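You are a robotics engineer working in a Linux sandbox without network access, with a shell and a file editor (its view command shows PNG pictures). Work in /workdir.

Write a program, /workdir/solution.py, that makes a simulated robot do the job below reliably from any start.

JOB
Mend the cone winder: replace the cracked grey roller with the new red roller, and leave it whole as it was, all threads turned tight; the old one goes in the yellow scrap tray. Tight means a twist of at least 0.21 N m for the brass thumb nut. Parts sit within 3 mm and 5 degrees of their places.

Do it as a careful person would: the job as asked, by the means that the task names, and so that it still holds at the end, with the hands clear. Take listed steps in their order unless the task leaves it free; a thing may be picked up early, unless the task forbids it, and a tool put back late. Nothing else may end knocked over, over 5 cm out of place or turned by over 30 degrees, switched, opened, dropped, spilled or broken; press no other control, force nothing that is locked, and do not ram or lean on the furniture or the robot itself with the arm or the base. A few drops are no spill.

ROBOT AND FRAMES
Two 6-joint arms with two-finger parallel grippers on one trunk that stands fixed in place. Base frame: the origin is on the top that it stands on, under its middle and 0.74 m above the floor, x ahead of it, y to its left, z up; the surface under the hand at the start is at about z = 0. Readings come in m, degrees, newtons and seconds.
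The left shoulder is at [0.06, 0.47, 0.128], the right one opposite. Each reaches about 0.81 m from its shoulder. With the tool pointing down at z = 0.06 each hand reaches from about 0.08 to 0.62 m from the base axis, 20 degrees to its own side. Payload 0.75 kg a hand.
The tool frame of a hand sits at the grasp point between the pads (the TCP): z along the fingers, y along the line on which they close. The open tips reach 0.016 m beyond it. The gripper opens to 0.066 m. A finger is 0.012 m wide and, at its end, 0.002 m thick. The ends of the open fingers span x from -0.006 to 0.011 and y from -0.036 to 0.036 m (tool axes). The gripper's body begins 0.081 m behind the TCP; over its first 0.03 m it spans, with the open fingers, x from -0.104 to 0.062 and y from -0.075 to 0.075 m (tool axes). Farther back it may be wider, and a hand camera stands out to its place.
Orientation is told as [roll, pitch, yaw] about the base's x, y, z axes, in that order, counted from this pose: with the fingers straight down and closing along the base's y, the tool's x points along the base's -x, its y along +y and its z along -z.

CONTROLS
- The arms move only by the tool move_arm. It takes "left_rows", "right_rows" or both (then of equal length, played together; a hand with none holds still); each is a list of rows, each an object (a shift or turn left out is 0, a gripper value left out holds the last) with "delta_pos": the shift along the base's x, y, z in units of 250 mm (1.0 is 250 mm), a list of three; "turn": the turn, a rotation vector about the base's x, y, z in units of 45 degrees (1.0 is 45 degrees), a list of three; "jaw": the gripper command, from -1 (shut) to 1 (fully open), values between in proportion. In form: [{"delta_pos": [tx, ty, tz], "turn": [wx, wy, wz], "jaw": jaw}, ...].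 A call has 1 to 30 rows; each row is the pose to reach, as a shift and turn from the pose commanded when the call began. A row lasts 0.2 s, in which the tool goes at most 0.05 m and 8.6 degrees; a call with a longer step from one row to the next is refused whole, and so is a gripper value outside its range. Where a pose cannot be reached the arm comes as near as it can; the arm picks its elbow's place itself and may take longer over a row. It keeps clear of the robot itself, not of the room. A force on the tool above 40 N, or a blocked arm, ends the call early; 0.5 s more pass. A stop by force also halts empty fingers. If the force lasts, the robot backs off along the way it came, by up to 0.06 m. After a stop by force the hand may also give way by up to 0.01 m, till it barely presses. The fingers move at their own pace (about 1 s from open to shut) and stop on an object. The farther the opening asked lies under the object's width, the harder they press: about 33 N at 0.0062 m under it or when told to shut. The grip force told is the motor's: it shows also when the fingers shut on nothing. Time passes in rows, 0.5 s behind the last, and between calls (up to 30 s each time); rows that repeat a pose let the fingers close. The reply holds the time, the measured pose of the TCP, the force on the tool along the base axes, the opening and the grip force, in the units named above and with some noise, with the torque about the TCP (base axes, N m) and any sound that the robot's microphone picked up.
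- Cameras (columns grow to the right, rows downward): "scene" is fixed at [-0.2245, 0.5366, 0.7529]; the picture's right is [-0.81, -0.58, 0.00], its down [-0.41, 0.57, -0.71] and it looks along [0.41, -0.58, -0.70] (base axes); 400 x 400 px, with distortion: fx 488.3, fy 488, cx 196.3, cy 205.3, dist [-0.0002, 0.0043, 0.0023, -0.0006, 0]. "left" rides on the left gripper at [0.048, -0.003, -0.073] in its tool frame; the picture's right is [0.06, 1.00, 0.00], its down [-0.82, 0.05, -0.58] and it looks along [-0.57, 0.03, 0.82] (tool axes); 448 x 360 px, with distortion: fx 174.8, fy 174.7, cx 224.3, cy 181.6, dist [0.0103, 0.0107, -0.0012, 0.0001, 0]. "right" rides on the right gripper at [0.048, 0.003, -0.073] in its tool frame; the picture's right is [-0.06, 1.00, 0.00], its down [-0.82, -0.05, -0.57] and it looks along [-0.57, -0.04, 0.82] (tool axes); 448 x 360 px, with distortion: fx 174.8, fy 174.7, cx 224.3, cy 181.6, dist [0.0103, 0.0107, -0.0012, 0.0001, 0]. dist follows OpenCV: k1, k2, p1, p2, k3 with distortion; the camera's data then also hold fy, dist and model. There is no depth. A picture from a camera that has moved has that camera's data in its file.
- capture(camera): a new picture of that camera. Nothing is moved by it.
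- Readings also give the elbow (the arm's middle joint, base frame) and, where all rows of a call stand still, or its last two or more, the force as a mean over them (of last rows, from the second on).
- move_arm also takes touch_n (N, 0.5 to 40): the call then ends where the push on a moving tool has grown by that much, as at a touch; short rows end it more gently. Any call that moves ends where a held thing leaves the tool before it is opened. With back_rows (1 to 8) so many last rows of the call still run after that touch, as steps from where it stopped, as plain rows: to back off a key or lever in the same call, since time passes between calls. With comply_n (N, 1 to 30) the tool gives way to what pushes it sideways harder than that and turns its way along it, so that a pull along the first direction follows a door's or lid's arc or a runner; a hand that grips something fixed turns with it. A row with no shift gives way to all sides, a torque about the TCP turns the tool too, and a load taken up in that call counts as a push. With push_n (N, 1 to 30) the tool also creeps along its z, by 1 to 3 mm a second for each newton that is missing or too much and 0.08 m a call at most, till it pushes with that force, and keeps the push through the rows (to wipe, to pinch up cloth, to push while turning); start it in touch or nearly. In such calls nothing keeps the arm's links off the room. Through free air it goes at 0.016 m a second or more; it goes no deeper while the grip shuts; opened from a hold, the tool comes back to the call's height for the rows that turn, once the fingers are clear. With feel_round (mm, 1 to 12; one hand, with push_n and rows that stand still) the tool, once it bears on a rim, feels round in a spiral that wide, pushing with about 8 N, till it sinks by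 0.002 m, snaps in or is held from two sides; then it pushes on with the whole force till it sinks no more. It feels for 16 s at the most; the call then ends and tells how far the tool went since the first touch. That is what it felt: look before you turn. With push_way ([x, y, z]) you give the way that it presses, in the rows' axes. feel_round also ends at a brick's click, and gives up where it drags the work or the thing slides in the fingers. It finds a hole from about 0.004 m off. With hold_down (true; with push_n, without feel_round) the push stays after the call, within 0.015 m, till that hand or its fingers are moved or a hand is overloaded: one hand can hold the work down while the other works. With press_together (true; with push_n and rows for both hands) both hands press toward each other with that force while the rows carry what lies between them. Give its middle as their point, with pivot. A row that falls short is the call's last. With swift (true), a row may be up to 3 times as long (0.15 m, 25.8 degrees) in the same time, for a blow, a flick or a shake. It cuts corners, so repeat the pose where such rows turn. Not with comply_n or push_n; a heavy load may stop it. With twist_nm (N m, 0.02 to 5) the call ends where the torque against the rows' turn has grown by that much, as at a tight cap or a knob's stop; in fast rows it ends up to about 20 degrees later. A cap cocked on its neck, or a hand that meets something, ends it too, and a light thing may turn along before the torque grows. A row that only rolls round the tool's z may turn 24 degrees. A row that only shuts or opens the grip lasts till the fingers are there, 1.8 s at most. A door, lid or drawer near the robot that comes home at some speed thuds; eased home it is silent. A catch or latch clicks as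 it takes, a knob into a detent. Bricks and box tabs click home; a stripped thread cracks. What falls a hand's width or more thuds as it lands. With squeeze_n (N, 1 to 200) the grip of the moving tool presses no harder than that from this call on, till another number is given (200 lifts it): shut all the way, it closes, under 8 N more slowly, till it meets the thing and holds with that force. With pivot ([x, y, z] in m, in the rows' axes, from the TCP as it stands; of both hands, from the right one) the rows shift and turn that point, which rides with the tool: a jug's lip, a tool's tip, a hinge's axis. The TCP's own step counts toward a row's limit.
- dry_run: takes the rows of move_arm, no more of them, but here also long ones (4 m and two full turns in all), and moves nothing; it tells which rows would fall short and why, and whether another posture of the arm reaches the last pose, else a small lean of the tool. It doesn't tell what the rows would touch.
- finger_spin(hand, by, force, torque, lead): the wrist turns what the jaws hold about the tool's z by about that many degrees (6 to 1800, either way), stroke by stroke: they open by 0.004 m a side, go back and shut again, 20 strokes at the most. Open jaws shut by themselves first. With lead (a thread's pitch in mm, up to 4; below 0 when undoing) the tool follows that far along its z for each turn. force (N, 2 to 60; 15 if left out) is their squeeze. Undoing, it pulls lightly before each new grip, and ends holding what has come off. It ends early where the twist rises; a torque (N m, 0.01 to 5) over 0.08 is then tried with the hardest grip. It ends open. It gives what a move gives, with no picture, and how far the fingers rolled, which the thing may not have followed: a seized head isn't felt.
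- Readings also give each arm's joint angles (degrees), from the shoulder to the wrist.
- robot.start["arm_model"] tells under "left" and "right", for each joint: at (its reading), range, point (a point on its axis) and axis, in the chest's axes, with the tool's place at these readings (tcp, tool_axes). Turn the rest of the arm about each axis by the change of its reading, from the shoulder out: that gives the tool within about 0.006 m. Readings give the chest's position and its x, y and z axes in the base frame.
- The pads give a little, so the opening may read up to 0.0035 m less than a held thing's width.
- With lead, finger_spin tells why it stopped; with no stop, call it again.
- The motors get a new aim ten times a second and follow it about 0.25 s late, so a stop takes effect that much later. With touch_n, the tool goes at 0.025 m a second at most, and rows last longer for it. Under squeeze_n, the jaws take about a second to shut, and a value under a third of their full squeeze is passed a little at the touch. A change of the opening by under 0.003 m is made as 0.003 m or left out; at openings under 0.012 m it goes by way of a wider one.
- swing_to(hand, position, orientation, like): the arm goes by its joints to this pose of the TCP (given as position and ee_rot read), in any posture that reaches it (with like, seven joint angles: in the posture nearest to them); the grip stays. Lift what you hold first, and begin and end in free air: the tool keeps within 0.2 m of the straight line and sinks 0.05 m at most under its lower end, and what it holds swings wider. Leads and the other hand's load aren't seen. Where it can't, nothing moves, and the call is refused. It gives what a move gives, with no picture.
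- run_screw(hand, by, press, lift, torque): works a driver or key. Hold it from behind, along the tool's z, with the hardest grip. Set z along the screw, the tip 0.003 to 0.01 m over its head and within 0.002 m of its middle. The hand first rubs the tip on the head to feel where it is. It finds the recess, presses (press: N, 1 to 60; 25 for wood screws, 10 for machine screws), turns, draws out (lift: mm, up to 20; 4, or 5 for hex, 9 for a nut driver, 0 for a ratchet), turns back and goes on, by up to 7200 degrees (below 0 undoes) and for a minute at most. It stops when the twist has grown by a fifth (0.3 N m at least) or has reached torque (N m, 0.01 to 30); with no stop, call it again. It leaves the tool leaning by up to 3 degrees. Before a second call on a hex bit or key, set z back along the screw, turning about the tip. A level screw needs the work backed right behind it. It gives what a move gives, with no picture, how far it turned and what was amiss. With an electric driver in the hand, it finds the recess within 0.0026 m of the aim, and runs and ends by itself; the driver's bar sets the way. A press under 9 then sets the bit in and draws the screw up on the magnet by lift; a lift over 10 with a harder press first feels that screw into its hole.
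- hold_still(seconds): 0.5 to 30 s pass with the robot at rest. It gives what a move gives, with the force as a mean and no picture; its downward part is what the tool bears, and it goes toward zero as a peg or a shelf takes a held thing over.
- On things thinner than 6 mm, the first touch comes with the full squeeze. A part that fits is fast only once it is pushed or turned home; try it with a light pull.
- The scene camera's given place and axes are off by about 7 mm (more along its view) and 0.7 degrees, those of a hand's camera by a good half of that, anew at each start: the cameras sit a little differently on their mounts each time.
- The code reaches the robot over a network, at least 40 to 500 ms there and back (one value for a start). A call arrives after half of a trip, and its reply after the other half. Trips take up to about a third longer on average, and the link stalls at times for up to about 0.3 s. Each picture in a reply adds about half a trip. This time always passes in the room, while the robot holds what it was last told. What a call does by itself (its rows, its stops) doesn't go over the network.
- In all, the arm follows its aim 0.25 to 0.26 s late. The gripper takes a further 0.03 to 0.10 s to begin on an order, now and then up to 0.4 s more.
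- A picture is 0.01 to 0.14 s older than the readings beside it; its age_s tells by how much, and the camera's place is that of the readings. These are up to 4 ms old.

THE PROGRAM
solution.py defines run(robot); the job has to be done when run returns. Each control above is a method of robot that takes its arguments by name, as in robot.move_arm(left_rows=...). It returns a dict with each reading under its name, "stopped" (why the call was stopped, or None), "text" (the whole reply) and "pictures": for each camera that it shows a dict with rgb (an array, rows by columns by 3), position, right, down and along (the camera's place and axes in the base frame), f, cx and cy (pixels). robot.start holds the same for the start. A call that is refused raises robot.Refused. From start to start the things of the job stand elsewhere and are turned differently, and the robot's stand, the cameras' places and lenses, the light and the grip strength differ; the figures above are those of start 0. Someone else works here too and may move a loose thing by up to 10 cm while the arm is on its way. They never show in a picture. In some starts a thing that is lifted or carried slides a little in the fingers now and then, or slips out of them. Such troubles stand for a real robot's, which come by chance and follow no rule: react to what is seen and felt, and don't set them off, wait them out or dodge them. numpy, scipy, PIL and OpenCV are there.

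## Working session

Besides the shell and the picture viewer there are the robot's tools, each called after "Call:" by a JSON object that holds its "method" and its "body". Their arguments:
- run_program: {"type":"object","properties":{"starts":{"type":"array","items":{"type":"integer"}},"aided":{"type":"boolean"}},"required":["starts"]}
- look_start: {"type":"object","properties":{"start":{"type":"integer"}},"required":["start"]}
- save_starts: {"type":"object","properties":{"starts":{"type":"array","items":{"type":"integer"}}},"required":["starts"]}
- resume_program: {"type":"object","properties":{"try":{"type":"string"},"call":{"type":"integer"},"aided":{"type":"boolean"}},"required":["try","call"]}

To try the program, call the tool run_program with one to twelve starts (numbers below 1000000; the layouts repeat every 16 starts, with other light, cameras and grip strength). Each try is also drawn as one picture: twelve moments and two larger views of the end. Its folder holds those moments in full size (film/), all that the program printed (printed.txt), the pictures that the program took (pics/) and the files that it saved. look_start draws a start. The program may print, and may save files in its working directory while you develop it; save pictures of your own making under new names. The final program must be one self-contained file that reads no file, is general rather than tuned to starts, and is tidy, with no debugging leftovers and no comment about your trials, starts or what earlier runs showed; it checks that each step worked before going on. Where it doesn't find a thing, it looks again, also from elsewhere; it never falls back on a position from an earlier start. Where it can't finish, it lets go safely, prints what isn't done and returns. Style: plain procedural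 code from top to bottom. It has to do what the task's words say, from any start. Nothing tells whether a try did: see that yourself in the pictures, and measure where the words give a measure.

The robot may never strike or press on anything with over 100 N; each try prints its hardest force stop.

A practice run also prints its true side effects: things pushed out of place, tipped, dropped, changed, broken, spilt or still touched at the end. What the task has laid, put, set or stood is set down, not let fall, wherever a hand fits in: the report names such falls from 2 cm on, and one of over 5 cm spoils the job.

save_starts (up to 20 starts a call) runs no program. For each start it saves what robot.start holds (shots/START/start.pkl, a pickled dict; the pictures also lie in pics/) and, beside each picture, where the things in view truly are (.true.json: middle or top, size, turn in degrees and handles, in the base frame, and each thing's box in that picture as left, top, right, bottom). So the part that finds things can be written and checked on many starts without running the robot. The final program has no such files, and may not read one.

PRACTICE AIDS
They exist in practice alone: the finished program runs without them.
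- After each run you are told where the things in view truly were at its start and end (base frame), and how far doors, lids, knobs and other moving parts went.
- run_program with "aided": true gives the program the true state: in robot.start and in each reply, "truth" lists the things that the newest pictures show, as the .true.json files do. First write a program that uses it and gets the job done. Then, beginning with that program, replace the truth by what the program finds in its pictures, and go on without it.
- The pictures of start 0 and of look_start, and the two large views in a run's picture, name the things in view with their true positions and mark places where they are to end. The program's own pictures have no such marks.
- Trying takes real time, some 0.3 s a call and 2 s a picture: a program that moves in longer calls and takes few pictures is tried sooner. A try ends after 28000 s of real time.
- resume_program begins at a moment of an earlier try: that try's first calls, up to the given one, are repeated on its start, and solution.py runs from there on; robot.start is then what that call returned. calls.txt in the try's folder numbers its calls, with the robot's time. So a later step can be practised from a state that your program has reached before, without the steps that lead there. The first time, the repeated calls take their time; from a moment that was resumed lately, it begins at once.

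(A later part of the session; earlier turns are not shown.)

```bash
cd /workdir && cat dev/hooks.py dev/resume.py dev/sends.py dev/sf.py dev/plane.py dev/lib.py; ls runs | tail -20
```

```text
# ======== development hooks (not part of the final program)
import pickle as _pickle, time as _time, traceback as _tb, copy as _copy
_LOG=[];_FITS=[];_STATES=[];_J={};_DEPTH=[0]
class _Proxy:
    def __init__(s,r): s._r=r;s.start=r.start;s.Refused=r.Refused
    def __getattr__(s,n):
        f=getattr(s._r,n)
        def g(**k):
            try: r=f(**k)
            except s._r.Refused as e:
                print('REFUSED',n,e);_LOG.append((n,k,e.args));raise
            _LOG.append((n,k,r))
            extra=[l for l in r['text'].split('\n') if l and not l.startswith(('clock','left_','right_','chest','taken','stops so far')) and 'joints allow' not in l and 'stops so far' not in l]
            if (r.get('stopped') or extra) and n!='dry_run': _say('!! %s t=%s stopped=%s %s'%(n,r.get('clock'),r.get('stopped'),' | '.join(extra)[:300]))
            return r
        return g
np.set_printoptions(precision=2,suppress=True,linewidth=200)
_OUT=[]
def _say(s):
    line='%4d %s%s'%(len(_LOG),' '*_DEPTH[0],s);_OUT.append(line)
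    if s.startswith(('XX','!!')) and 'torque grew' not in s: print(line[:200])
def fmt(e): return '[%s | %s]'%(' '.join('%.1f'%v for v in e[:3]*1e3),' '.join('%.1f'%v for v in e[3:]/DEG))
_fit=fit
def fit(view,bodies,guess,sigma,mask,*a,**k):
    f=_fit(view,bodies,guess,sigma,mask,*a,**k)
    n=[i+1 for i,l in enumerate(_LOG) if l[0]=='capture' and any(p is view.picture for p in l[2]['pictures'].values())]
    found,_=match_edges(view,bodies,f.pose,mask,2);cam=inverse(f.pose)@view.camera
    _FITS.append(dict(call=n[0] if n else 0,uv=project(view,cam,found[:,:3]),miss=edge_misses(view,cam,found),share=f.share,count=f.count,pose=f.pose,guess=guess,camera=view.camera,tool=view.tool,width=view.width,nb=len(bodies),fitted=dict(_J['job'].fitted) if _J else None,sigma=sigma))
    return f
def _last(): F=_FITS[-1];return 'f%d %.2f/%d'%(len(_FITS)-1,F['share'],F['count'])
def _arm(a):
    r=a.reply;n=a.name
    return 'w %.1f F %s b %.1f Tz %.2f'%(a.width*1e3,np.round(r[n+'_contact_force']).astype(int),support(a),r[n+'_ft_torque'][2])
def _freeze(job):
    d={k:v for k,v in vars(job).items() if k not in('left','right')}
    for n in('left','right'): d[n]={k:v for k,v in vars(getattr(job,n)).items() if k not in('robot',)}
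    return _copy.deepcopy(d)
def _wrap(name,after=None,head=False):
    if name not in globals(): return
    f=globals()[name]
    def g(*a,**k):
        if a and hasattr(a[0],'fitted'): _J['job']=a[0]
        if head:
            _say('%s %s'%(name,[x for x in a if isinstance(x,str)] or ''));_DEPTH[0]+=1
            if _J: _STATES.append((len(_LOG),name,_freeze(_J['job'])))
        try: r=f(*a,**k)
        except Trouble as t:
            if not hasattr(t,'told'): t.told=1;_say('XX %s: %s'%(name,t))
            raise
        finally:
            if head: _DEPTH[0]-=1
        if after:
            s=after(r,*a,**k)
            if s: _say(s)
        return r
    g.__name__=name;globals()[name]=g
def _look(r,job,arm,*a,**k):
    s='look %s W %s'%(_last(),fmt(np.r_[arm.winder[:3,3],Rotation.from_matrix(arm.winder[:3,:3]).as_euler('xyz')]))
    if arm.held:
        F=_FITS[-2];s+=' held %.2f/%d grip %s seat %s'%(F['share'],F['count'],fmt(gap(np.eye(4),inverse(grip_on(arm.held))@arm.grip)),fmt(gap(np.eye(4),inverse(arm.winder@PARTS[arm.held].seat)@arm.pose@arm.grip)))
    return s
for _n in 'get_bearings choose_places take_off unscrew set_down take_from_table put_on run_down pass_tip draw_off locate retire tighten recover park scrap refit prepare'.split(): _wrap(_n,head=True)
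_wrap('look',_look)
_wrap('slide',lambda r,arm,goal,point=(0,0,0),*a,**k:'slide %s %s %s'%(r,fmt(miss_at(arm.pose,goal,point)),_arm(arm)))
_wrap('settle',lambda r,arm,goal,point=(0,0,0),*a,**k:'settle %s %s'%(r,fmt(miss_at(arm.pose,goal,point))) if not r or len(a)<3 else None)
_wrap('survey',lambda r,job,arm:'survey %s %s mount %s zeros %s shares %s'%(r,arm.name,fmt(arm.cal[:6]),arm.cal[6:12]/DEG,[round(F['share'],2) for F in _FITS[-8:]]))
_wrap('seat_offset',lambda r,job,arm,view,name:'seat %s %s %s'%(name,_last(),r is not None and fmt(r)))
_wrap('see_loose',lambda r,*a:'loose %s %s'%(r is not None and (r[:3,3]*1e3).round(1),[(round(F['share'],2),F['count']) for F in _FITS[-5:]]))
_wrap('choose_places',lambda r,job,arm:'spots %s'%{k:v[:2,3] for k,v in job.spots.items()})
_wrap('set_down',lambda r,job,arm,spot:'stands %s %s'%(_last(),fmt(gap(spot,_FITS[-1]['pose']))))
_wrap('take_from_table',lambda r,job,arm,name:'took %s grip %s'%(_last(),fmt(gap(np.eye(4),inverse(grip_on(name))@arm.grip))))
def _roll(r,arm,by,**k):
    name=arm.held;rel=inverse(arm.winder@PARTS[name].seat)@arm.pose@grip_on(name)
    if abs(by)<10*DEG: return 'step Tz %.2f w %.1f'%(arm.reply[arm.name+'_ft_torque'][2],arm.width*1e3)
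    return 'roll %s %s %s'%(r,fmt(gap(np.eye(4),rel)),_arm(arm))
_wrap('roll',_roll)
STEPS=[(globals()[s.__name__],a,b) for s,a,b in STEPS]
def _thaw(d,robot):
    job=SimpleNamespace(**d)
    for n in('left','right'): setattr(job,n,SimpleNamespace(robot=robot,**d[n]))
    _J['job']=job
    return job
_SENDS=[];_send=send
def send(arm,path,plays,**k):
    q0,p0=arm.q,arm.play.copy();r=_send(arm,path,plays,**k)
    _SENDS.append((len(_LOG),arm.name,q0,path[-1],p0,plays[-1],arm.q,arm.effort,arm.tied,arm.width,support(arm),arm.pose));return r
_run=run
def run(robot):
    t=_time.process_time()
    try: _run(_Proxy(robot))
    except Exception as e: print('EXC',repr(e),[(f.name,f.lineno) for f in _tb.extract_tb(e.__traceback__) if f.name!='g'])
    finally:
        open('trace.txt','w').write('\n'.join(_OUT)+'\n')
        _pickle.dump((_J.get('start',robot.start),_LOG,_FITS,_STATES,_freeze(_J['job']) if _J else None,_SENDS),open('log.pkl','wb'));print('cpu',round(_time.process_time()-t,1),'calls',len(_LOG),'pics',sum(l[0]=='capture' for l in _LOG))
# resume.py RUN            -> lists states
# resume.py RUN IDX body.py -> builds solution.py that thaws that state and runs body(job)
import sys,pickle,base64,subprocess,zlib
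run=sys.argv[1]
L=pickle.load(open('/workdir/runs/%s/log.pkl'%run,'rb'))
if len(sys.argv)==2:
    for i,(c,n,d) in enumerate(L[3]): print(i,c,n,d['right']['held'],d['left']['held'],list(d['fitted']))
    print('end',len(L[1]));sys.exit()
c,n,d=(len(L[1]),'end',L[4]) if sys.argv[2]=='end' else L[3][int(sys.argv[2])]
st={k:v for k,v in L[0].items()}
st['pictures']={k:{a:b for a,b in p.items() if a!='rgb'} for k,p in st['pictures'].items()}
blob=base64.b64encode(zlib.compress(pickle.dumps((d,st,c)))).decode()
body=open(sys.argv[3]).read()
open('/tmp/res.py','w').write('\n\n'+body+'''
def run(robot):
    import base64,zlib
    d,st,c=_pickle.loads(zlib.decompress(base64.b64decode(%r)))
    _J['start']=st;_LOG.extend([('skip',{},None)]*c)
    practice(_thaw(d,robot))
'''%blob)
subprocess.check_call(['./mk.sh','/tmp/res.py']);print('resume at call',c,n)
import pickle,sys,numpy as np
D=np.pi/180
S=pickle.load(open('/workdir/runs/%s/log.pkl'%sys.argv[1],'rb'))[5]
f=lambda v:' '.join('%5.2f'%x for x in v)
for c,n,q0,qt,p0,p1,q1,eff,tied,w,sup,pose in S:
    if int(sys.argv[2])<=c<=int(sys.argv[3]): print('%3d'%c,n[0],'T' if tied else ' ','want',f((qt-q0)/D),'| got',f((q1-q0)/D),'| eff',f(eff),'| w %.1f s %.1f'%(w*1e3,sup),np.round(pose[:3,3]*1e3,1))
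# show fits: sf.py RUN [-z half] f1 f2 ...   (matched edge points, green = inlier)
exec(open('/workdir/dev/lib.py').read())
run=sys.argv[1];args=sys.argv[2:];half=None
if args[0]=='-z': half=int(args[1]);args=args[2:]
start,LOG,FITS=load(run)
ps=[]
for a in args:
    F=FITS[int(a.lstrip('f'))];v=view_of(LOG,F);uv=F['uv'];ok=np.abs(F['miss'])<0.7
    h=half or 180
    c=(uv.min(0)+uv.max(0))/2 if len(uv) else np.array([224,180])
    x0=int(np.clip(c[0]-h,0,448-2*h));y0=int(np.clip(c[1]-h,0,360-2*h))
    im=zoom(v.picture['rgb'],(x0,y0,x0+2*h,y0+2*h),s=480/(2*h),step=0,pts=[(uv[ok],(0,255,0)),(uv[~ok],(0,0,255))])
    im=np.ascontiguousarray(im[::-1,::-1]);cv2.putText(im,'%s call %d %.2f/%d'%(a,F['call'],F['share'],F['count']),(3,14),0,0.5,(255,0,255));ps.append(im)
grid(ps,min(3,len(ps)))
# plane.py RUN call... : pictures warped onto the table (x up, y left)
exec(open('/workdir/dev/lib.py').read())
run=sys.argv[1]
arm,views,LOG,F=replay(run)
L=pickle.load(open('/workdir/runs/%s/log.pkl'%run,'rb'))
arm.cal=L[4]['right']['cal']
xs,ys=np.arange(0.8,-0.2,-0.002),np.arange(0.2,-1.0,-0.002)
out=[]
for c in map(int,sys.argv[2:]):
    c=min(k for k in views if k>=c);v=views[c];aim_view(arm,v)
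    px=plane_pixels(v,xs,ys,0.0);im=sample(v.image,px,0.0001).astype(np.uint8)[...,::-1].copy()
    for x in np.arange(-0.1,0.8,0.1): r=int((0.8-x)/0.002);cv2.line(im,(0,r),(599,r),(255,255,0),1);cv2.putText(im,'%.1f'%x,(0,r-2),0,0.4,(255,0,255))
    for y in np.arange(-0.9,0.2,0.1): r=int((0.2-y)/0.002);cv2.line(im,(r,0),(r,499),(255,255,0),1);cv2.putText(im,'%.1f'%y,(r,12),0,0.4,(255,0,255))
    out.append(im)
grid(out,2)
import glob,pickle,sys
src=''.join(open(f).read() for f in sorted(glob.glob('/workdir/src/[a-z]_*.py')))
exec(src)
sys.path.insert(0,'/workdir/dev')
from zoom import zoom,grid
np.set_printoptions(precision=2,suppress=True,linewidth=200)
def fmt(e): return '%s %s'%(np.round(e[:3]*1e3,1),np.round(e[3:]/DEG,2))
def load(run):
    start,LOG,FITS=pickle.load(open('/workdir/runs/%s/log.pkl'%run,'rb'))[:3]
    return start,LOG,FITS
def view_of(LOG,F):
    pic=list(LOG[F['call']-1][2]['pictures'].values())[0]
    return SimpleNamespace(picture=pic,image=pic['rgb'].astype(np.float32),camera=F['camera'],tool=F['tool'],width=F['width'])
def ring(x,y,r,z,n=24):
    a=np.arange(n)*2*np.pi/n
    return np.c_[x+r*np.cos(a),y+r*np.sin(a),z+0*a]*MM
def ray(view,cam,uv):
    p=view.picture
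    K=np.array([[p['f'],0,p['cx']],[0,p['fy'],p['cy']],[0,0,1]])
    n=cv2.undistortPoints(np.array(uv,float).reshape(-1,1,2),K,np.array(p['dist']))[:,0]
    return np.c_[n,np.ones(len(n))]@cam[:3,:3].T
def around(view,cam,pt,h):
    c=project(view,cam,np.array(pt)*MM).round().astype(int)
    x0=int(np.clip(c[0]-h,0,448-2*h));y0=int(np.clip(c[1]-h,0,360-2*h))
    return (x0,y0,x0+2*h,y0+2*h)

def replay(run,name='right'):
    """all views of one arm, with call numbers (cal at mean)"""
    st,LOG,F=load(run)
    rob=SimpleNamespace(start=st);arm=make_arm(rob,name);out={}
    for i,(n,k,r) in enumerate(LOG):
        if not isinstance(r,dict): continue
        if n=='capture':
            if k['camera']==name:
                rob.capture=lambda camera,r=r:r;out[i+1]=capture(arm)
        elif name+'_position' in r: take_reply(arm,r)
    return arm,out,LOG,F
013_start13
013_start8
014_start0
014_start13
014_start6
015_start0
015_start13
015_start6
016_start13
016_start6
017_start13
018_start13
019_start13
020_start13
021_start0
021_start1
021_start2
021_start3
021_start4
021_start5
```

```bash
cd /workdir && cat runs/021_start0/printed.txt; grep -n -v "^ *fit\|^ *f[0-9]" runs/021_start0/trace.txt | tail -120 | cut -c1-220
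```

```text
 670   XX put_on: the bar does not go down
Trouble: the bar does not go down.
 688  XX recover: the winder is not to be seen
Trouble: the winder is not to be seen.
 696  XX recover: the winder is not to be seen
Trouble: the winder is not to be seen.
 704  XX recover: the winder is not to be seen
Trouble: the winder is not to be seen.
Not done: refit bar
cpu 21.0 calls 704 pics 98
93: 324   roll True [-1.4 -1.7 4.3 | -0.4 0.7 44.8] w 25.2 F [ -3 -12   0] b 0.0 Tz -0.04
94: 331   roll True [-0.1 0.1 4.7 | 0.1 0.4 45.1] w 25.2 F [ 0 -6  0] b 0.0 Tz -0.06
95: 336   roll True [0.0 0.3 1.9 | 0.4 0.2 44.4] w 25.2 F [-2 -2  0] b 0.0 Tz -0.05
96: 340   roll True [-1.2 -1.0 3.0 | -0.0 0.4 44.2] w 24.8 F [ -2 -13   1] b 0.9 Tz -0.04
97: 346   roll True [0.0 0.4 4.5 | 0.0 0.2 44.7] w 24.8 F [-1 -8 -1] b 0.0 Tz -0.11
98: 348   look f49 0.98/240 W [172.8 7.6 -0.0 | 0.2 0.0 -79.9]
99: 348   seat near nut f50 0.82/84 [-0.3 -0.0 4.8 | -0.1 -0.1 -0.3]
100: 351   roll True [-0.8 -0.4 5.8 | -0.3 0.3 44.1] w 25.2 F [-2 -5 -2] b 0.0 Tz -0.09
101: 357   roll True [-0.2 0.4 5.4 | 0.3 0.5 45.2] w 25.2 F [ -3 -14  -9] b -2.7 Tz -0.07
102: 364   roll True [-0.5 -0.0 6.0 | -0.0 0.7 44.5] w 25.2 F [ -2 -15  -6] b -0.4 Tz -0.12
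103: 372   roll True [-0.3 0.1 5.0 | 0.0 0.5 44.8] w 25.2 F [ -2 -12  -2] b 0.0 Tz -0.11
104: 378   roll True [-0.4 -0.0 6.3 | -0.1 0.5 44.4] w 25.2 F [-1 -7 -1] b 0.0 Tz -0.09
105: 380   look f51 0.92/221 W [172.7 7.4 0.1 | 0.1 0.0 -79.9]
106: 380   seat near nut f52 0.78/79 [-0.4 -0.0 5.8 | -0.2 -0.0 0.2]
107: 385   roll True [-0.3 0.3 7.1 | -0.4 0.5 44.9] w 25.2 F [-2 -6  0] b 0.0 Tz -0.01
108: 390   roll True [-0.3 -0.1 5.4 | -0.1 0.5 44.7] w 25.2 F [ 0  3 -1] b 0.0 Tz -0.04
109: 397   roll True [-0.3 0.1 6.4 | -0.3 0.3 44.9] w 25.2 F [1 2 0] b 0.0 Tz -0.02
110: 406   roll True [-1.0 -0.1 9.2 | -0.0 0.8 45.1] w 25.2 F [ -2 -12   0] b 0.0 Tz 0.02
111: 411   roll True [-1.0 -0.2 5.0 | 0.2 0.4 44.9] w 24.8 F [-2 -9  0] b 0.0 Tz 0.03
112: 413   look f53 0.91/220 W [172.6 7.5 -0.2 | 0.1 0.0 -79.8]
113: 413   seat near nut f54 0.77/79 [-0.5 0.1 6.4 | -0.2 -0.3 0.2]
114: 418   roll True [-0.9 -0.4 8.7 | -0.1 0.6 44.9] w 25.2 F [-1 -7 -2] b 0.0 Tz -0.06
115: 422   look f56 0.82/132 W [173.0 7.8 0.4 | -0.1 0.0 -80.4] held 0.85/61 grip [0.6 0.4 -0.3 | 0.3 0.3 0.0] seat [-0.4 -0.7 5.3 | 0.1 0.4 0.4]
116: 422   draw_off 
117: 428    slide True [0.2 0.9 -0.2 | 0.5 -0.1 -0.1] w 24.8 F [ -2 -13  -6] b 0.0 Tz -0.09
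118: 429    look f58 0.78/139 W [172.8 8.0 0.5 | 0.1 -0.0 -80.2] held 0.76/54 grip [0.8 0.5 -0.6 | 0.3 0.1 0.0] seat [0.2 -0.8 18.0 | -0.4 0.1 0.3]
119: 429  set_down 
120: 438   slide False [-0.5 1.5 -10.5 | 0.3 0.5 0.1] w 24.8 F [-14  -4  11] b 11.2 Tz -0.01
121: 441  stands f60 0.85/70 [1.1 -2.2 0.8 | 0.2 -0.0 1.4]
122: 441 park ['bar']
123: 441  take_off ['bar']
124: 445   look f61 0.99/351 W [172.4 7.9 -0.1 | -0.0 0.0 -79.8]
125: 447   look f62 0.97/333 W [172.3 7.9 0.4 | -0.2 -0.2 -79.7]
126: 452   slide True [0.3 0.6 3.1 | 0.1 0.1 -0.1] w 40.9 F [2 4 6] b 0.1 Tz 0.01
127: 454   settle True [0.0 0.3 0.9 | 0.2 -0.2 0.5]
128: 456   look f64 0.90/249 W [172.4 8.3 0.9 | -0.1 -0.1 -79.8] held 0.72/175 grip [-0.4 0.3 0.6 | 0.1 -1.3 0.3] seat [-0.1 -0.2 -0.5 | 0.0 -1.1 -0.2]
129: 456   draw_off 
130: 465    slide True [1.0 -0.4 -0.5 | -0.2 -0.2 0.3] w 25.2 F [ 0  3 -7] b -0.2 Tz 0.00
131: 466    look f66 1.00/252 W [172.3 7.9 0.3 | 0.1 -0.1 -79.7] held 0.76/183 grip [-0.4 0.4 0.3 | 0.1 -0.7 0.3] seat [-0.4 1.1 66.7 | 0.2 1.0 -0.5]
132: 466  set_down 
133: 474   slide False [0.2 -0.7 -10.7 | -0.3 -0.1 -0.1] w 25.2 F [-4  4 17] b 12.2 Tz 0.14
134: 477  stands f68 0.67/163 [0.1 0.6 0.5 | -0.4 -0.1 -0.2]
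135: 477 prepare ['grey roller']
136: 477  retire 
137: 480  get_bearings 
138: 500   survey True left mount [-0.4 -0.4 -0.8 | -0.3 0.6 -0.1] zeros [-0.   -0.69  0.11 -0.58 -1.81 -0.32] shares [0.94, 0.92, 0.94, 0.97, 0.95, 0.95, 0.97, 0.94]
139: 500 scrap ['grey roller']
140: 500  locate ['tray']
141: 502   loose [165.2 292.7  -8.8] [(0.67, 112), (0.39, 61), (0.31, 52), (0.23, 32), (0.32, 53)]
142: 502  take_off ['grey roller']
143: 504   look f87 1.00/307 W [174.9 11.9 0.6 | -0.0 0.0 -79.0]
144: 506   look f88 1.00/248 W [175.1 12.0 0.4 | 0.0 0.1 -79.0]
145: 511   slide True [1.3 -0.1 0.0 | -0.1 0.1 0.1] w 31.1 F [ 1 -5  7] b 0.7 Tz 0.05
146: 519   settle True [0.4 -0.3 -0.6 | -0.1 -0.0 -0.2]
147: 521   look f90 1.00/268 W [175.4 11.7 0.8 | -0.0 0.1 -78.9] held 0.48/40 grip [0.4 0.3 -0.6 | -0.0 -0.1 -0.2] seat [-0.3 -0.2 -0.2 | -0.2 0.1 -177.5]
148: 521   draw_off 
149: 535    slide True [-1.1 3.4 -3.3 | 0.4 0.3 -0.0] w 15.0 F [-3 16 -8] b 0.0 Tz -0.05
150: 536    look f92 1.00/216 W [175.0 12.0 -0.3 | -0.1 0.0 -79.0] held 0.98/80 grip [-1.4 0.4 0.3 | 0.2 0.5 -0.2] seat [-2.2 -0.7 93.3 | 0.3 -0.6 -177.5]
151: 538  set_down 
152: 543   slide False [-0.6 0.8 -18.0 | 0.8 0.7 0.0] w 15.4 F [ 2 -7 19] b 14.6 Tz -0.01
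153: 546  stands f95 0.87/100 [-0.1 -1.2 8.3 | -0.4 -0.2 -0.7]
154: 546  retire 
155: 548 refit ['red roller']
156: 548  take_from_table ['red roller']
157: 548   locate ['red roller']
158: 550    loose [ 214.4 -265.7    3.9] [(0.86, 73), (0.21, 9), (0.19, 8), (0.19, 15), (0.12, 10)]
159: 559   slide True [1.2 2.0 1.6 | 0.1 -0.1 -0.2] w 32.9 F [4 2 6] b 0.0 Tz -0.07
160: 564   settle True [-0.2 0.1 -0.6 | -0.1 0.0 -0.0]
161: 567  took f103 0.93/76 grip [0.3 0.4 -0.4 | -0.1 0.0 -0.0]
162: 567  put_on 
163: 570   look f105 0.98/170 W [172.1 7.3 -0.8 | -0.0 -0.0 -79.7] held 0.99/82 grip [0.2 0.4 -0.1 | -0.0 -0.2 -0.0] seat [-0.3 -1.2 94.9 | 0.2 0.2 0.0]
164: 570   pass_tip 
165: 573    slide True [0.8 0.2 2.4 | 0.3 0.1 -0.3] w 14.3 F [ 3 17  6] b 0.0 Tz -0.03
166: 574    look f107 1.00/152 W [172.0 7.2 -0.5 | -0.1 -0.0 -79.7] held 1.00/84 grip [0.2 0.4 -0.0 | -0.0 -0.3 -0.0] seat [-0.0 0.7 81.3 | -0.1 0.3 0.3]
167: 577    settle True [-0.2 0.2 -0.2 | 0.1 -0.1 0.1]
168: 582    slide True [0.2 -0.1 1.1 | -0.3 0.1 0.0] w 14.3 F [ 3 16  4] b 0.0 Tz 0.02
169: 583    look f109 1.00/149 W [172.1 7.3 -0.6 | -0.0 -0.0 -79.9] held 1.00/84 grip [0.5 0.4 -0.1 | 0.0 -0.5 -0.0] seat [0.3 0.3 71.9 | -0.0 -0.5 0.1]
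170: 597   slide False [0.7 -1.1 -5.1 | -0.8 0.2 -0.0] w 14.3 F [-3 -9 11] b 8.0 Tz 0.00
171: 598   look f111 1.00/173 W [172.5 7.2 0.4 | -0.0 0.1 -80.0] held 0.63/51 grip [0.3 0.5 -0.5 | 0.0 0.1 -0.0] seat [1.2 0.8 -0.2 | -0.3 -0.0 0.1]
172: 600  slide True [-0.8 -4.7 -2.9 | -2.4 0.6 0.0] w 31.5 F [ 0 -2 -9] b 0.0 Tz -0.03
173: 601  look f112 0.99/183 W [172.4 7.2 0.2 | -0.1 0.0 -79.9]
174: 601  seat red roller f113 0.85/47 [-0.1 0.4 -0.6 | -0.0 -0.2 -0.0]
175: 601 refit ['bar']
176: 601  take_from_table ['bar']
177: 601   locate ['bar']
178: 605    loose [ 260.2 -558.9   -0.4] [(0.87, 122), (0.58, 80), (0.51, 78), (0.48, 63), (0.4, 66)]
179: 614   slide True [0.5 0.3 -0.5 | 0.0 0.1 -0.0] w 40.9 F [2 1 7] b 0.0 Tz -0.03
180: 619   settle True [-0.2 -0.1 -0.1 | 0.0 0.2 -0.2]
181: 622  took f121 0.68/165 grip [-0.6 0.5 0.5 | 0.2 0.5 0.1]
182: 622  put_on 
183: 626   look f123 1.00/253 W [172.3 7.9 0.1 | 0.0 -0.1 -79.8] held 0.75/179 grip [-0.9 0.5 -0.4 | 0.2 -0.8 -0.1] seat [0.3 -0.9 70.1 | -0.4 -1.1 -0.4]
184: 626   pass_tip 
185: 631    slide True [0.8 0.2 2.9 | 0.4 -0.1 0.3] w 25.2 F [2 4 5] b 0.0 Tz 0.03
186: 632    look f125 0.99/295 W [172.5 7.9 0.5 | -0.2 -0.2 -79.7] held 0.82/200 grip [-0.8 0.3 -0.1 | 0.2 -0.7 -0.3] seat [-1.2 -0.4 27.0 | -0.4 0.0 -0.6]
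187: 640    settle True [0.9 -0.9 -1.3 | 0.0 -0.3 0.2]
188: 642    slide False [0.2 -1.2 -6.6 | -0.4 -0.2 0.2] w 25.2 F [ 5 19  7] b 4.5 Tz 0.01
189: 643    look f127 0.99/296 W [172.3 8.0 0.5 | -0.2 -0.2 -79.7] held 0.73/179 grip [-0.8 0.3 0.1 | 0.1 -0.5 -0.3] seat [0.2 1.1 25.8 | 0.4 0.3 -0.1]
190: 645    slide True [-0.3 -2.0 -1.4 | -0.3 -0.3 0.2] w 25.2 F [  0 -10  -6] b 0.0 Tz -0.01
191: 646    look f129 0.98/292 W [172.1 7.9 0.3 | -0.2 -0.2 -79.7] held 0.69/167 grip [-0.6 0.3 0.7 | 0.2 -2.1 -0.4] seat [0.9 2.0 32.2 | 0.4 -1.4 -0.2]
192: 652    settle True [-0.2 0.1 0.3 | -0.6 0.3 0.0]
193: 655    slide True [0.3 1.7 0.0 | -0.2 0.0 -0.1] w 25.2 F [ 5 18  2] b 0.3 Tz 0.06
194: 656    look f131 0.99/307 W [172.1 8.0 0.4 | -0.3 -0.2 -79.7] held 0.82/201 grip [-0.8 0.4 -0.3 | 0.2 -0.9 -0.3] seat [-0.8 -1.7 17.9 | 0.2 1.1 0.2]
195: 656   pass_tip 
196: 657    slide True [-0.4 0.7 1.2 | 0.1 -0.3 -0.2] w 25.2 F [ -2 -12  -6] b 0.0 Tz -0.01
197: 658    look f133 0.97/292 W [172.2 8.1 0.3 | -0.3 -0.3 -79.7] held 0.80/197 grip [-0.8 0.3 -0.3 | 0.1 -0.8 -0.3] seat [0.2 -0.9 20.9 | -0.1 0.3 0.1]
198: 660    settle True [-0.0 0.0 -0.8 | 0.0 -0.3 -0.1]
199: 665    slide True [-0.2 0.1 1.8 | -0.0 -0.1 0.0] w 25.2 F [ -5 -19  -3] b 0.0 Tz 0.03
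200: 666    look f135 0.96/267 W [172.5 8.2 0.5 | -0.2 -0.3 -79.8] held 0.78/191 grip [-0.9 0.3 -0.4 | 0.1 -1.0 -0.3] seat [-0.1 -0.2 9.0 | 0.1 -0.1 0.1]
201: 669   slide False [0.2 -0.3 -7.7 | -0.2 -0.1 0.0] w 25.2 F [ -4 -23   7] b 9.6 Tz -0.03
202: 670   look f137 0.94/257 W [172.5 8.4 0.8 | -0.1 -0.3 -79.8] held 0.56/134 grip [-0.9 0.3 -0.4 | 0.1 -1.0 -0.3] seat [-0.2 0.1 3.4 | 0.1 0.1 -0.0]
203: 670   XX put_on: the bar does not go down
204: 670 recover ['bar']
205: 670  draw_off 
206: 678   slide True [0.0 -1.2 -0.4 | -0.2 0.0 0.0] w 25.2 F [  0  -2 -10] b 0.0 Tz -0.03
207: 679   look f139 1.00/262 W [172.4 7.8 0.4 | 0.1 -0.1 -79.7] held 0.72/175 grip [0.2 0.6 -0.2 | 0.0 -5.5 -0.0] seat [1.8 2.2 66.9 | 0.0 -4.4 0.2]
208: 688  XX recover: the winder is not to be seen
209: 688 recover ['bar']
210: 696  XX recover: the winder is not to be seen
211: 696 recover ['bar']
212: 704  XX recover: the winder is not to be seen
```

```bash
cd /workdir && for s in 1 2 3 5; do echo == $s; awk '/refit \[/{n=$0; sub(/.*refit /,"",n)} /pass_tip/{printf "\n%s %s:", $1, n} /^ *[0-9]+ +look/ && /held/ && n{match($0,/seat \[[^|]*\|/); printf " %s", substr($0,RSTART+5,RLENGTH-6)} /check_seat|run_down/{printf " (end %s)", $1}' runs/021_start$s/trace.txt | cut -c1-260; echo; done
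```

```text
== 1
 [-1.7 -0.1 96.0 
557 ['red roller']: [0.6 0.3 82.4  [-0.9 0.1 73.8  [-0.8 0.3 -0.7  [0.2 1.5 72.5 
616 ['bar']: [1.3 -0.8 30.0  [0.7 1.2 25.1  [0.5 0.6 30.0  [0.4 -1.2 17.9 
652 ['bar']: [0.8 1.5 23.3  [0.9 0.3 11.4  [0.3 -0.2 -1.2  [0.6 1.5 63.4 
698 ['far nut']: [0.1 -1.3 12.1  [-0.5 -1.6 8.7  [0.4 1.6 15.5  [-0.2 -1.5 8.7  [0.9 0.7 16.0  [0.5 0.8 4.8  (end 732) [1.6 -1.6 63.7 
924 ['near nut']: [0.7 -0.1 12.9  [-0.3 1.5 9.3  [-0.0 3.7 16.4  [0.4 -0.3 8.3  [-1.1 0.7 14.6  [1.0 0.1 8.4  [0.6 -0.6 13.7  [0.2 -1.0 4.7  (end 978) [-2.5 2.6 55.5 
1209 ['core']: [0.9 0.4 45.7  [-1.2 -0.6 35.2  [0.1 -0.1 -0.1 

== 2
 [0.9 0.2 97.3 
516 ['red roller']: [0.1 -0.3 83.6  [0.4 -0.6 79.0  [-0.7 1.1 83.9  [-1.0 1.1 82.0  [-0.3 -0.4 83.8  [0.5 -0.5 73.9  [0.4 -1.3 -0.8  [-2.1 0.5 72.4 
597 ['bar']: [-1.3 -0.2 28.7  [-0.5 0.3 25.6  [0.8 -0.2 30.5  [0.1 -0.0 25.2  [-0.2 0.6 30.0  [-0.1 -0.5 18.8 
633 ['bar']: [1.2 0.2 22.7  [0.1 -0.3 12.0  [0.3 -0.3 -0.8  [0.5 1.4 64.9 
682 ['far nut']: [-0.3 0.0 13.1  [0.6 -0.2 4.8  (end 696) [0.8 0.1 65.7 
873 ['near nut']: [0.3 -2.1 12.1  [0.5 -1.4 5.1  (end 890) [0.2 2.1 56.0 
1071 ['core']: [-0.8 -0.1 44.8  [-0.8 2.2 35.9  [0.6 -0.7 9.4  [1.0 0.9 46.6  [1.2 -1.2 61.2 
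1100 ['core']: [-0.9 0.4 44.9  [-0.1 0.4 35.5  [0.7 -0.7 -0.7 

== 3
 [1.1 1.1 94.8 
517 ['red roller']: [-1.0 -0.2 81.9  [0.1 0.7 73.7  [0.1 0.3 -0.4  [-0.6 1.4 69.8 
566 ['bar']: [0.4 0.1 29.7  [-0.2 -0.2 26.8  [-0.9 -0.8 29.7  [-1.4 -2.1 25.4  [-0.5 -0.0 29.9  [0.2 -1.0 25.4  [0.1 1.9 31.2  [-1.1 -0.4 25.1  [-0.2 0.2 30.0  [-0.6 0.6 18.6 
635 ['bar']: [-1.0 -0.6 21.1  [-0.3 0.3 8.2  [-0.7 -1.1 -0.2  [0.1 0.9 64.7 
697 ['far nut']: [-0.9 0.7 11.3  [0.2 0.5 5.1  (end 709) [0.0 0.3 64.6 
897 ['near nut']: [0.0 -1.1 13.4  [1.1 -0.2 5.1  (end 916) [-1.9 1.3 55.0 
1102 ['core']: [-0.4 1.0 44.3  [0.5 -0.3 35.8  [0.2 -0.3 -0.6 

== 5
 [-0.0 -0.0 92.5 
541 ['red roller']: [-0.2 0.5 81.1  [0.3 -0.4 72.4  [0.5 -0.4 -0.7  [0.5 0.1 72.0 
601 ['bar']: [-0.7 -0.3 29.9  [-1.2 -1.7 20.3 
618 ['bar']: [-0.1 0.7 23.1  [-0.9 -1.3 8.5  [0.2 -0.1 -0.2  [0.7 -0.3 63.1 
672 ['far nut']: [-0.8 -0.8 12.0  [0.2 0.4 5.2  (end 686) [-0.4 0.1 61.7 
882 ['near nut']: [-0.9 -2.1 11.4  [0.6 -1.2 4.6  (end 899) [0.1 -0.8 55.2 
1086 ['core']: [0.2 -0.6 44.6  [-0.3 0.5 35.2  [0.3 -0.5 -0.3 
```

```bash
cd /workdir && python3 dev/sends.py 021_start0 626 670 | cut -c1-200
```

```text
627 r   want -0.43  0.42  0.61  1.12 -0.93 -1.01 | got -0.53  0.75  0.41  1.14 -0.78 -1.28 | eff -0.37  2.15  1.21  0.08 -0.39 -0.05 | w 25.2 s 0.0 [176.8   8.3 120.5]
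628 r   want  0.10 -0.02  1.55 -0.02 -1.81  0.26 | got -0.04  0.07  1.41  0.01 -1.48  0.01 | eff  0.18  0.12  1.24 -0.10 -0.35 -0.02 | w 25.2 s 0.0 [176.8   7.4 112.6]
629 r   want  0.14  0.21  1.17 -0.02 -1.66  0.23 | got  0.10  0.23  1.30 -0.01 -1.75  0.05 | eff  0.09  2.71  1.63  0.05 -0.39  0.05 | w 25.2 s 0.0 [176.1   7.9 103.9]
630 r   want  0.04  0.34  0.89 -0.01 -1.28  0.17 | got  0.02  0.18  1.23 -0.04 -1.56  0.48 | eff -0.19  2.48  1.81  0.08 -0.39  0.03 | w 25.2 s 0.0 [176.    7.7  96. ]
631 r   want  0.01  0.50  0.54  0.03 -0.95 -0.33 | got  0.10  0.91  0.43  0.01 -0.80  0.05 | eff  0.56  2.37  1.84  0.00 -0.41  0.02 | w 25.2 s 0.0 [175.2   8.1  86. ]
633 r   want -0.16  0.00 -0.39  0.13  0.27 -0.74 | got -0.12  0.01 -0.03  0.08  0.08 -0.63 | eff -0.45 -0.67 -1.14  0.13  0.01  0.02 | w 25.2 s 0.0 [175.9   7.8  86.1]
634 r   want -0.04  0.00 -0.37  0.05  0.21 -0.11 | got  0.02 -0.01 -0.16 -0.05  0.04  0.13 | eff  0.32 -0.11 -2.06  0.11  0.35  0.01 | w 25.2 s 0.0 [176.1   8.4  87. ]
635 r   want -0.06  0.00  0.00  0.10 -0.10 -0.24 | got -0.18  0.07 -0.46  0.47  0.29 -0.76 | eff -0.32  0.82 -1.53  0.10  0.20  0.03 | w 25.2 s 0.0 [176.3   9.5  88.8]
636 r   want  0.12  0.00  0.00 -0.37  0.19  0.53 | got  0.15 -0.05  0.05 -0.55 -0.01  0.26 | eff  0.25  0.01  0.42 -0.11  0.24  0.00 | w 25.2 s 0.0 [176.8   9.2  88.9]
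637 r   want -0.03  0.00  0.00  0.17  0.15  0.26 | got -0.05 -0.02  0.03  0.10  0.03  0.23 | eff  0.07  0.50 -0.22  0.10  0.40  0.02 | w 25.2 s 0.0 [176.8   9.   89. ]
638 r   want  0.02  0.00  0.00  0.07  0.10  0.03 | got  0.04  0.02 -0.04 -0.07  0.19  0.15 | eff  0.05  0.26  0.64  0.13  0.33  0.07 | w 25.2 s 0.0 [176.6   8.5  89. ]
639 r   want -0.02  0.00  0.00  0.15 -0.05 -0.12 | got -0.02 -0.03  0.02  0.09  0.05 -0.04 | eff  0.26 -0.72 -0.07  0.12 -0.35 -0.02 | w 25.2 s 0.0 [176.4   8.3  89.2]
640 r   want  0.00  0.00  0.00  0.05 -0.12 -0.08 | got  0.00 -0.01 -0.01  0.35 -0.29  0.03 | eff -0.05  0.53 -0.44  0.09  0.21 -0.04 | w 25.2 s 0.0 [175.5   9.6  89.3]
641 r T want  0.00  0.00  0.55 -0.29 -0.53 -0.12 | got  0.00 -0.01  0.62 -0.06 -0.72 -0.41 | eff -0.49 -0.60  1.70 -0.10 -0.38 -0.05 | w 25.2 s 0.0 [175.6   9.2  86.2]
642 r T want -0.00  0.00  0.53 -0.23 -0.61  0.28 | got -0.05 -0.03  0.37  0.03 -0.66  0.33 | eff -0.05  0.97  3.41 -0.09 -0.52 -0.01 | w 25.2 s 4.5 [176.1   9.7  84.6]
644 r T want  0.16  0.00 -0.83 -0.45  1.38  0.14 | got  0.06 -0.06 -0.32 -0.12  0.66  0.10 | eff -0.01 -0.54 -1.21 -0.11  0.38 -0.01 | w 25.2 s 0.0 [175.8   9.   86.8]
645 r T want  0.10  0.00 -0.40 -0.33  0.60  0.04 | got -0.02 -0.05 -0.59  0.02  0.32  0.00 | eff  1.03 -0.34 -1.65 -0.10  0.44  0.01 | w 25.2 s 0.0 [176.3  10.6  90.2]
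647 r T want -0.47  0.00  0.65  1.08 -0.26 -0.96 | got -0.52  0.02  0.67  0.94 -0.27 -0.84 | eff -0.29 -0.59  1.14  0.14 -0.41  0.01 | w 25.2 s 0.0 [177.    8.3  86.8]
648 r T want  0.04  0.00  0.00  0.15 -0.01 -0.12 | got  0.02 -0.05  0.09 -0.02 -0.26 -0.28 | eff  0.14 -0.40  0.84  0.10 -0.27  0.01 | w 25.2 s 0.0 [177.    8.8  86.7]
649 r T want  0.02  0.00  0.00  0.17  0.13  0.15 | got -0.00  0.00 -0.04  0.42  0.11 -0.09 | eff -0.01 -0.36  1.26  0.12 -0.11  0.01 | w 25.2 s 0.0 [175.6   8.9  86.9]
650 r T want  0.02  0.00  0.00 -0.24  0.08  0.24 | got  0.05 -0.05  0.10 -0.09 -0.09  0.06 | eff  0.40 -0.69  0.91 -0.10 -0.07  0.01 | w 25.2 s 0.0 [175.5   8.9  86.8]
651 r T want -0.02  0.00  0.00 -0.15  0.06  0.17 | got  0.00  0.01 -0.02 -0.13  0.05  0.23 | eff  0.09 -0.92  0.67 -0.13 -0.03  0.01 | w 25.2 s 0.0 [175.9   8.7  86.8]
652 r T want -0.02  0.00  0.00 -0.02  0.03 -0.06 | got  0.00  0.02 -0.03 -0.13  0.05  0.03 | eff -0.67 -0.73 -0.99 -0.13  0.41 -0.03 | w 25.2 s 0.0 [176.3   8.5  86.7]
653 r T want -0.02  0.65 -0.61  0.11  0.64 -0.06 | got -0.11  0.59 -0.25  0.18  0.28 -0.17 | eff  0.24  3.02 -1.77  0.00  0.41 -0.02 | w 25.2 s 0.0 [176.6   8.2  82.9]
654 r T want  0.09  0.00  0.58 -0.06 -0.87  0.07 | got -0.01 -0.04  0.08 -0.07 -0.39 -0.00 | eff  0.11 -0.04  1.75 -0.12 -0.42 -0.01 | w 25.2 s 0.0 [177.2   9.1  82.8]
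655 r T want  0.11  0.00  0.58  0.00 -0.57  0.07 | got  0.08 -0.01  1.18  0.03 -0.95 -0.09 | eff  0.09 -1.12  2.19  0.12 -0.36  0.04 | w 25.2 s 0.3 [175.8   6.9  77. ]
657 r T want  0.45  0.00 -0.84 -1.06  0.62  0.90 | got  0.28  0.00 -0.61 -0.84  0.46  0.51 | eff  0.47 -0.23 -2.01 -0.12  0.38  0.01 | w 25.2 s 0.0 [176.6   8.1  79.9]
659 r T want  0.19  0.00  0.00 -0.29 -0.19  0.41 | got  0.04 -0.01 -0.08  0.04 -0.00  0.04 | eff  0.18 -0.22 -1.07 -0.09 -0.28  0.01 | w 25.2 s 0.0 [176.2   8.6  80.4]
660 r T want  0.15  0.00  0.00 -0.33 -0.08  0.37 | got  0.01  0.04 -0.15 -0.00  0.11  0.01 | eff  0.38  0.11 -0.68 -0.06 -0.31  0.01 | w 25.2 s 0.0 [176.2   8.9  80.8]
661 r T want  0.15  0.00  0.52 -0.33 -0.69  0.35 | got  0.02  0.00  0.47 -0.01 -0.69  0.01 | eff  0.37 -1.19  1.44 -0.08 -0.38 -0.00 | w 25.2 s 0.0 [176.1   9.1  78.4]
662 r T want  0.12  0.00  0.55 -0.32 -0.67  0.34 | got -0.00 -0.07  0.43 -0.01 -0.58 -0.02 | eff  0.21  0.15  2.01 -0.06 -0.40  0.01 | w 25.2 s 0.0 [176.1   9.1  76.8]
663 r T want  0.13  0.00  0.44 -0.31 -0.51  0.35 | got  0.02  0.03  0.40  0.01 -0.44  0.10 | eff  0.31 -0.25  1.73 -0.07 -0.42 -0.01 | w 25.2 s 0.0 [175.8   8.7  74.5]
664 r T want  0.11  0.00  0.44 -0.31 -0.63  0.24 | got  0.05 -0.07  0.61 -0.10 -0.80  0.06 | eff  0.21  0.19  2.12 -0.10 -0.41 -0.03 | w 25.2 s 0.1 [175.7   8.6  72.1]
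665 r T want  0.05  0.62 -0.65 -0.20  0.66  0.19 | got -0.00  0.68 -0.41 -0.14  0.32  0.12 | eff -0.11  2.54 -1.78  0.07  0.36  0.04 | w 25.2 s 0.0 [176.2   8.7  68.3]
667 r T want -0.00  0.00  0.86  0.02 -1.24  0.05 | got  0.04 -0.06  0.97  0.11 -1.42 -0.03 | eff -0.39  0.42  2.93  0.20 -0.36 -0.02 | w 25.2 s 2.9 [175.6   9.   63.9]
668 r T want -0.05  0.68 -0.32 -0.09  0.22  0.07 | got -0.08  0.16 -0.12  0.06  0.09 -0.10 | eff -1.01  4.80  0.51  0.16 -0.03 -0.05 | w 25.2 s 3.4 [176.1   9.   63.1]
669 r T want  0.03  0.55 -0.16 -0.15  0.07  0.17 | got  0.01  0.24 -0.40 -0.02  0.47  0.12 | eff  0.62  7.84  0.72 -0.02  0.36 -0.02 | w 25.2 s 9.6 [176.1   9.1  63. ]
```

```bash
cd /workdir && for s in 1 2 3 5; do echo == $s; grep -h "tight" runs/021_start$s/printed.txt; awk '/roll False/{print} /tighten/{printf "%s tighten:", $1} /step Tz/{printf " %s/%s", $4, $6} /seat (far|near) nut/ && t{print ""; print; t=0} /tighten/{t=1}' runs/021_start$s/trace.txt | cut -c1-600; done
```

```text
== 1
The far nut is tight at 0.51 N m.
The near nut is tight at 0.48 N m.
 884   roll False [-0.3 0.5 1.2 | -0.3 -0.5 -38.4] w 25.0 F [0 1 0] b 0.0 Tz -0.21
886 tighten: 0.54/26.0 0.48/26.0
 901  seat far nut f177 0.89/72 [0.2 0.2 -0.6 | -0.2 -0.1 0.0]
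1126   roll False [1.2 -0.2 1.3 | 0.4 -0.5 19.5] w 25.0 F [ 1 -3  0] b 0.0 Tz -0.34
1128 tighten: 0.33/27.0 0.26/27.0 0.29/27.0 0.22/27.0 0.17/27.0 0.05/26.5 0.01/26.2 -0.03/25.7 0.05/25.5 0.01/25.3 0.08/25.0 0.20/25.0 0.23/25.0 0.23/25.0 0.33/25.0 0.31/25.0 0.34/25.0 0.28/25.0 0.26/25.0 0.03/24.8 0.22/24.5 -0.06/22.0 -0.01/20.5 -0.09/19.5 0.03/18.7 0.15/26.7 0.13/26.5 0.21/26.5 -0.09/26.0 0.01/25.7 0.03/25.5 0.08/25.3 0.16/25.0 0.22/25.0 0.26/25.0 0.29/25.0 0.30/25.0 0.34/25.0 0.35/25.0 0.32/25.3 0.35/25.3 0.49/25.3 0.47/25.3
1186  seat near nut f219 0.89/73 [-0.3 -0.6 -0.3 | 0.4 -0.0 0.0]
== 2
The far nut is tight at 0.48 N m.
The near nut is tight at 0.38 N m.
 838   roll False [-0.2 0.8 0.3 | 0.1 -0.5 -38.8] w 25.2 F [0 2 1] b 0.0 Tz -0.17
840 tighten: 0.49/25.7 0.47/25.7
 852  seat far nut f187 0.92/78 [-0.2 0.1 -0.5 | 0.0 -0.3 -0.1]
1017   roll False [-0.5 0.1 0.5 | -0.4 0.0 20.4] w 25.2 F [0 3 0] b 0.0 Tz -0.31
1019 tighten: 0.29/27.0 0.26/27.0 0.20/27.0 0.27/26.8 0.25/26.8 0.18/26.8 0.20/26.8 0.16/26.8 0.17/26.8 0.20/26.5 0.10/26.5 0.06/26.3 -0.01/25.5 -0.01/25.5 0.14/25.2 0.18/25.2 0.25/25.0 0.37/25.0 0.35/25.2 0.38/25.2 0.38/25.2
1048  seat near nut f218 0.90/75 [0.2 -0.3 -0.4 | 0.1 0.1 0.1]
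== 3
The far nut is tight at 0.44 N m.
The near nut is tight at 0.39 N m.
 838   roll False [-0.3 0.3 1.8 | 0.1 -0.6 20.7] w 25.2 F [-1 -1  1] b 0.0 Tz -0.21
840 tighten: 0.22/27.0 0.23/27.0 0.26/27.0 0.23/26.6 0.17/26.6 0.18/26.6 0.05/26.3 0.04/26.3 0.03/25.9 0.02/25.2 0.18/25.2 0.25/25.2 0.25/25.2 0.36/25.2 0.37/25.2 0.37/25.2 0.43/25.2 0.45/25.2
 868  seat far nut f193 0.94/87 [-0.1 0.4 -0.3 | -0.2 -0.3 -0.0]
1049   roll False [-0.1 0.1 1.2 | 0.6 -0.4 19.9] w 25.2 F [0 1 1] b 0.0 Tz -0.19
1051 tighten: 0.29/27.0 0.25/27.0 0.21/27.0 0.22/27.0 0.20/26.6 0.20/26.6 0.11/26.6 0.19/26.6 0.14/26.3 0.04/26.3 0.04/25.9 -0.07/25.2 0.20/25.2 0.27/25.2 0.30/25.2 0.29/25.2 0.39/25.2 0.39/25.2
1078  seat near nut f224 0.95/87 [-0.1 0.2 -0.4 | -0.1 -0.3 0.0]
== 5
The far nut is tight at 0.41 N m.
The near nut is tight at 0.42 N m.
 830   roll False [-0.8 1.3 0.7 | 0.2 0.3 26.2] w 25.2 F [ 0 -1  0] b 0.0 Tz -0.20
832 tighten: 0.24/26.9 0.22/26.6 0.21/26.6 0.11/26.2 0.07/26.2 0.08/25.9 -0.07/25.5 -0.02/25.2 0.14/25.2 0.27/25.2 0.35/25.2 0.40/25.2 0.35/25.2 0.40/25.2 0.37/25.2 0.40/25.2 0.41/25.2
 858  seat far nut f165 0.93/75 [-0.2 0.1 -0.3 | -0.2 -0.2 -0.1]
1036   roll False [0.3 0.1 2.8 | -0.5 -0.3 -20.8] w 25.2 F [0 5 2] b 0.0 Tz -0.19
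1038 tighten: 0.24/26.9 0.17/26.9 0.15/26.6 0.13/26.6 0.12/26.2 0.09/26.2 0.06/25.9 -0.13/25.2 0.18/25.2 0.30/24.8 0.37/24.8 0.40/25.2 0.43/25.2
1061  seat near nut f195 0.91/78 [0.0 -0.3 -0.5 | 0.2 -0.4 -0.1]
```

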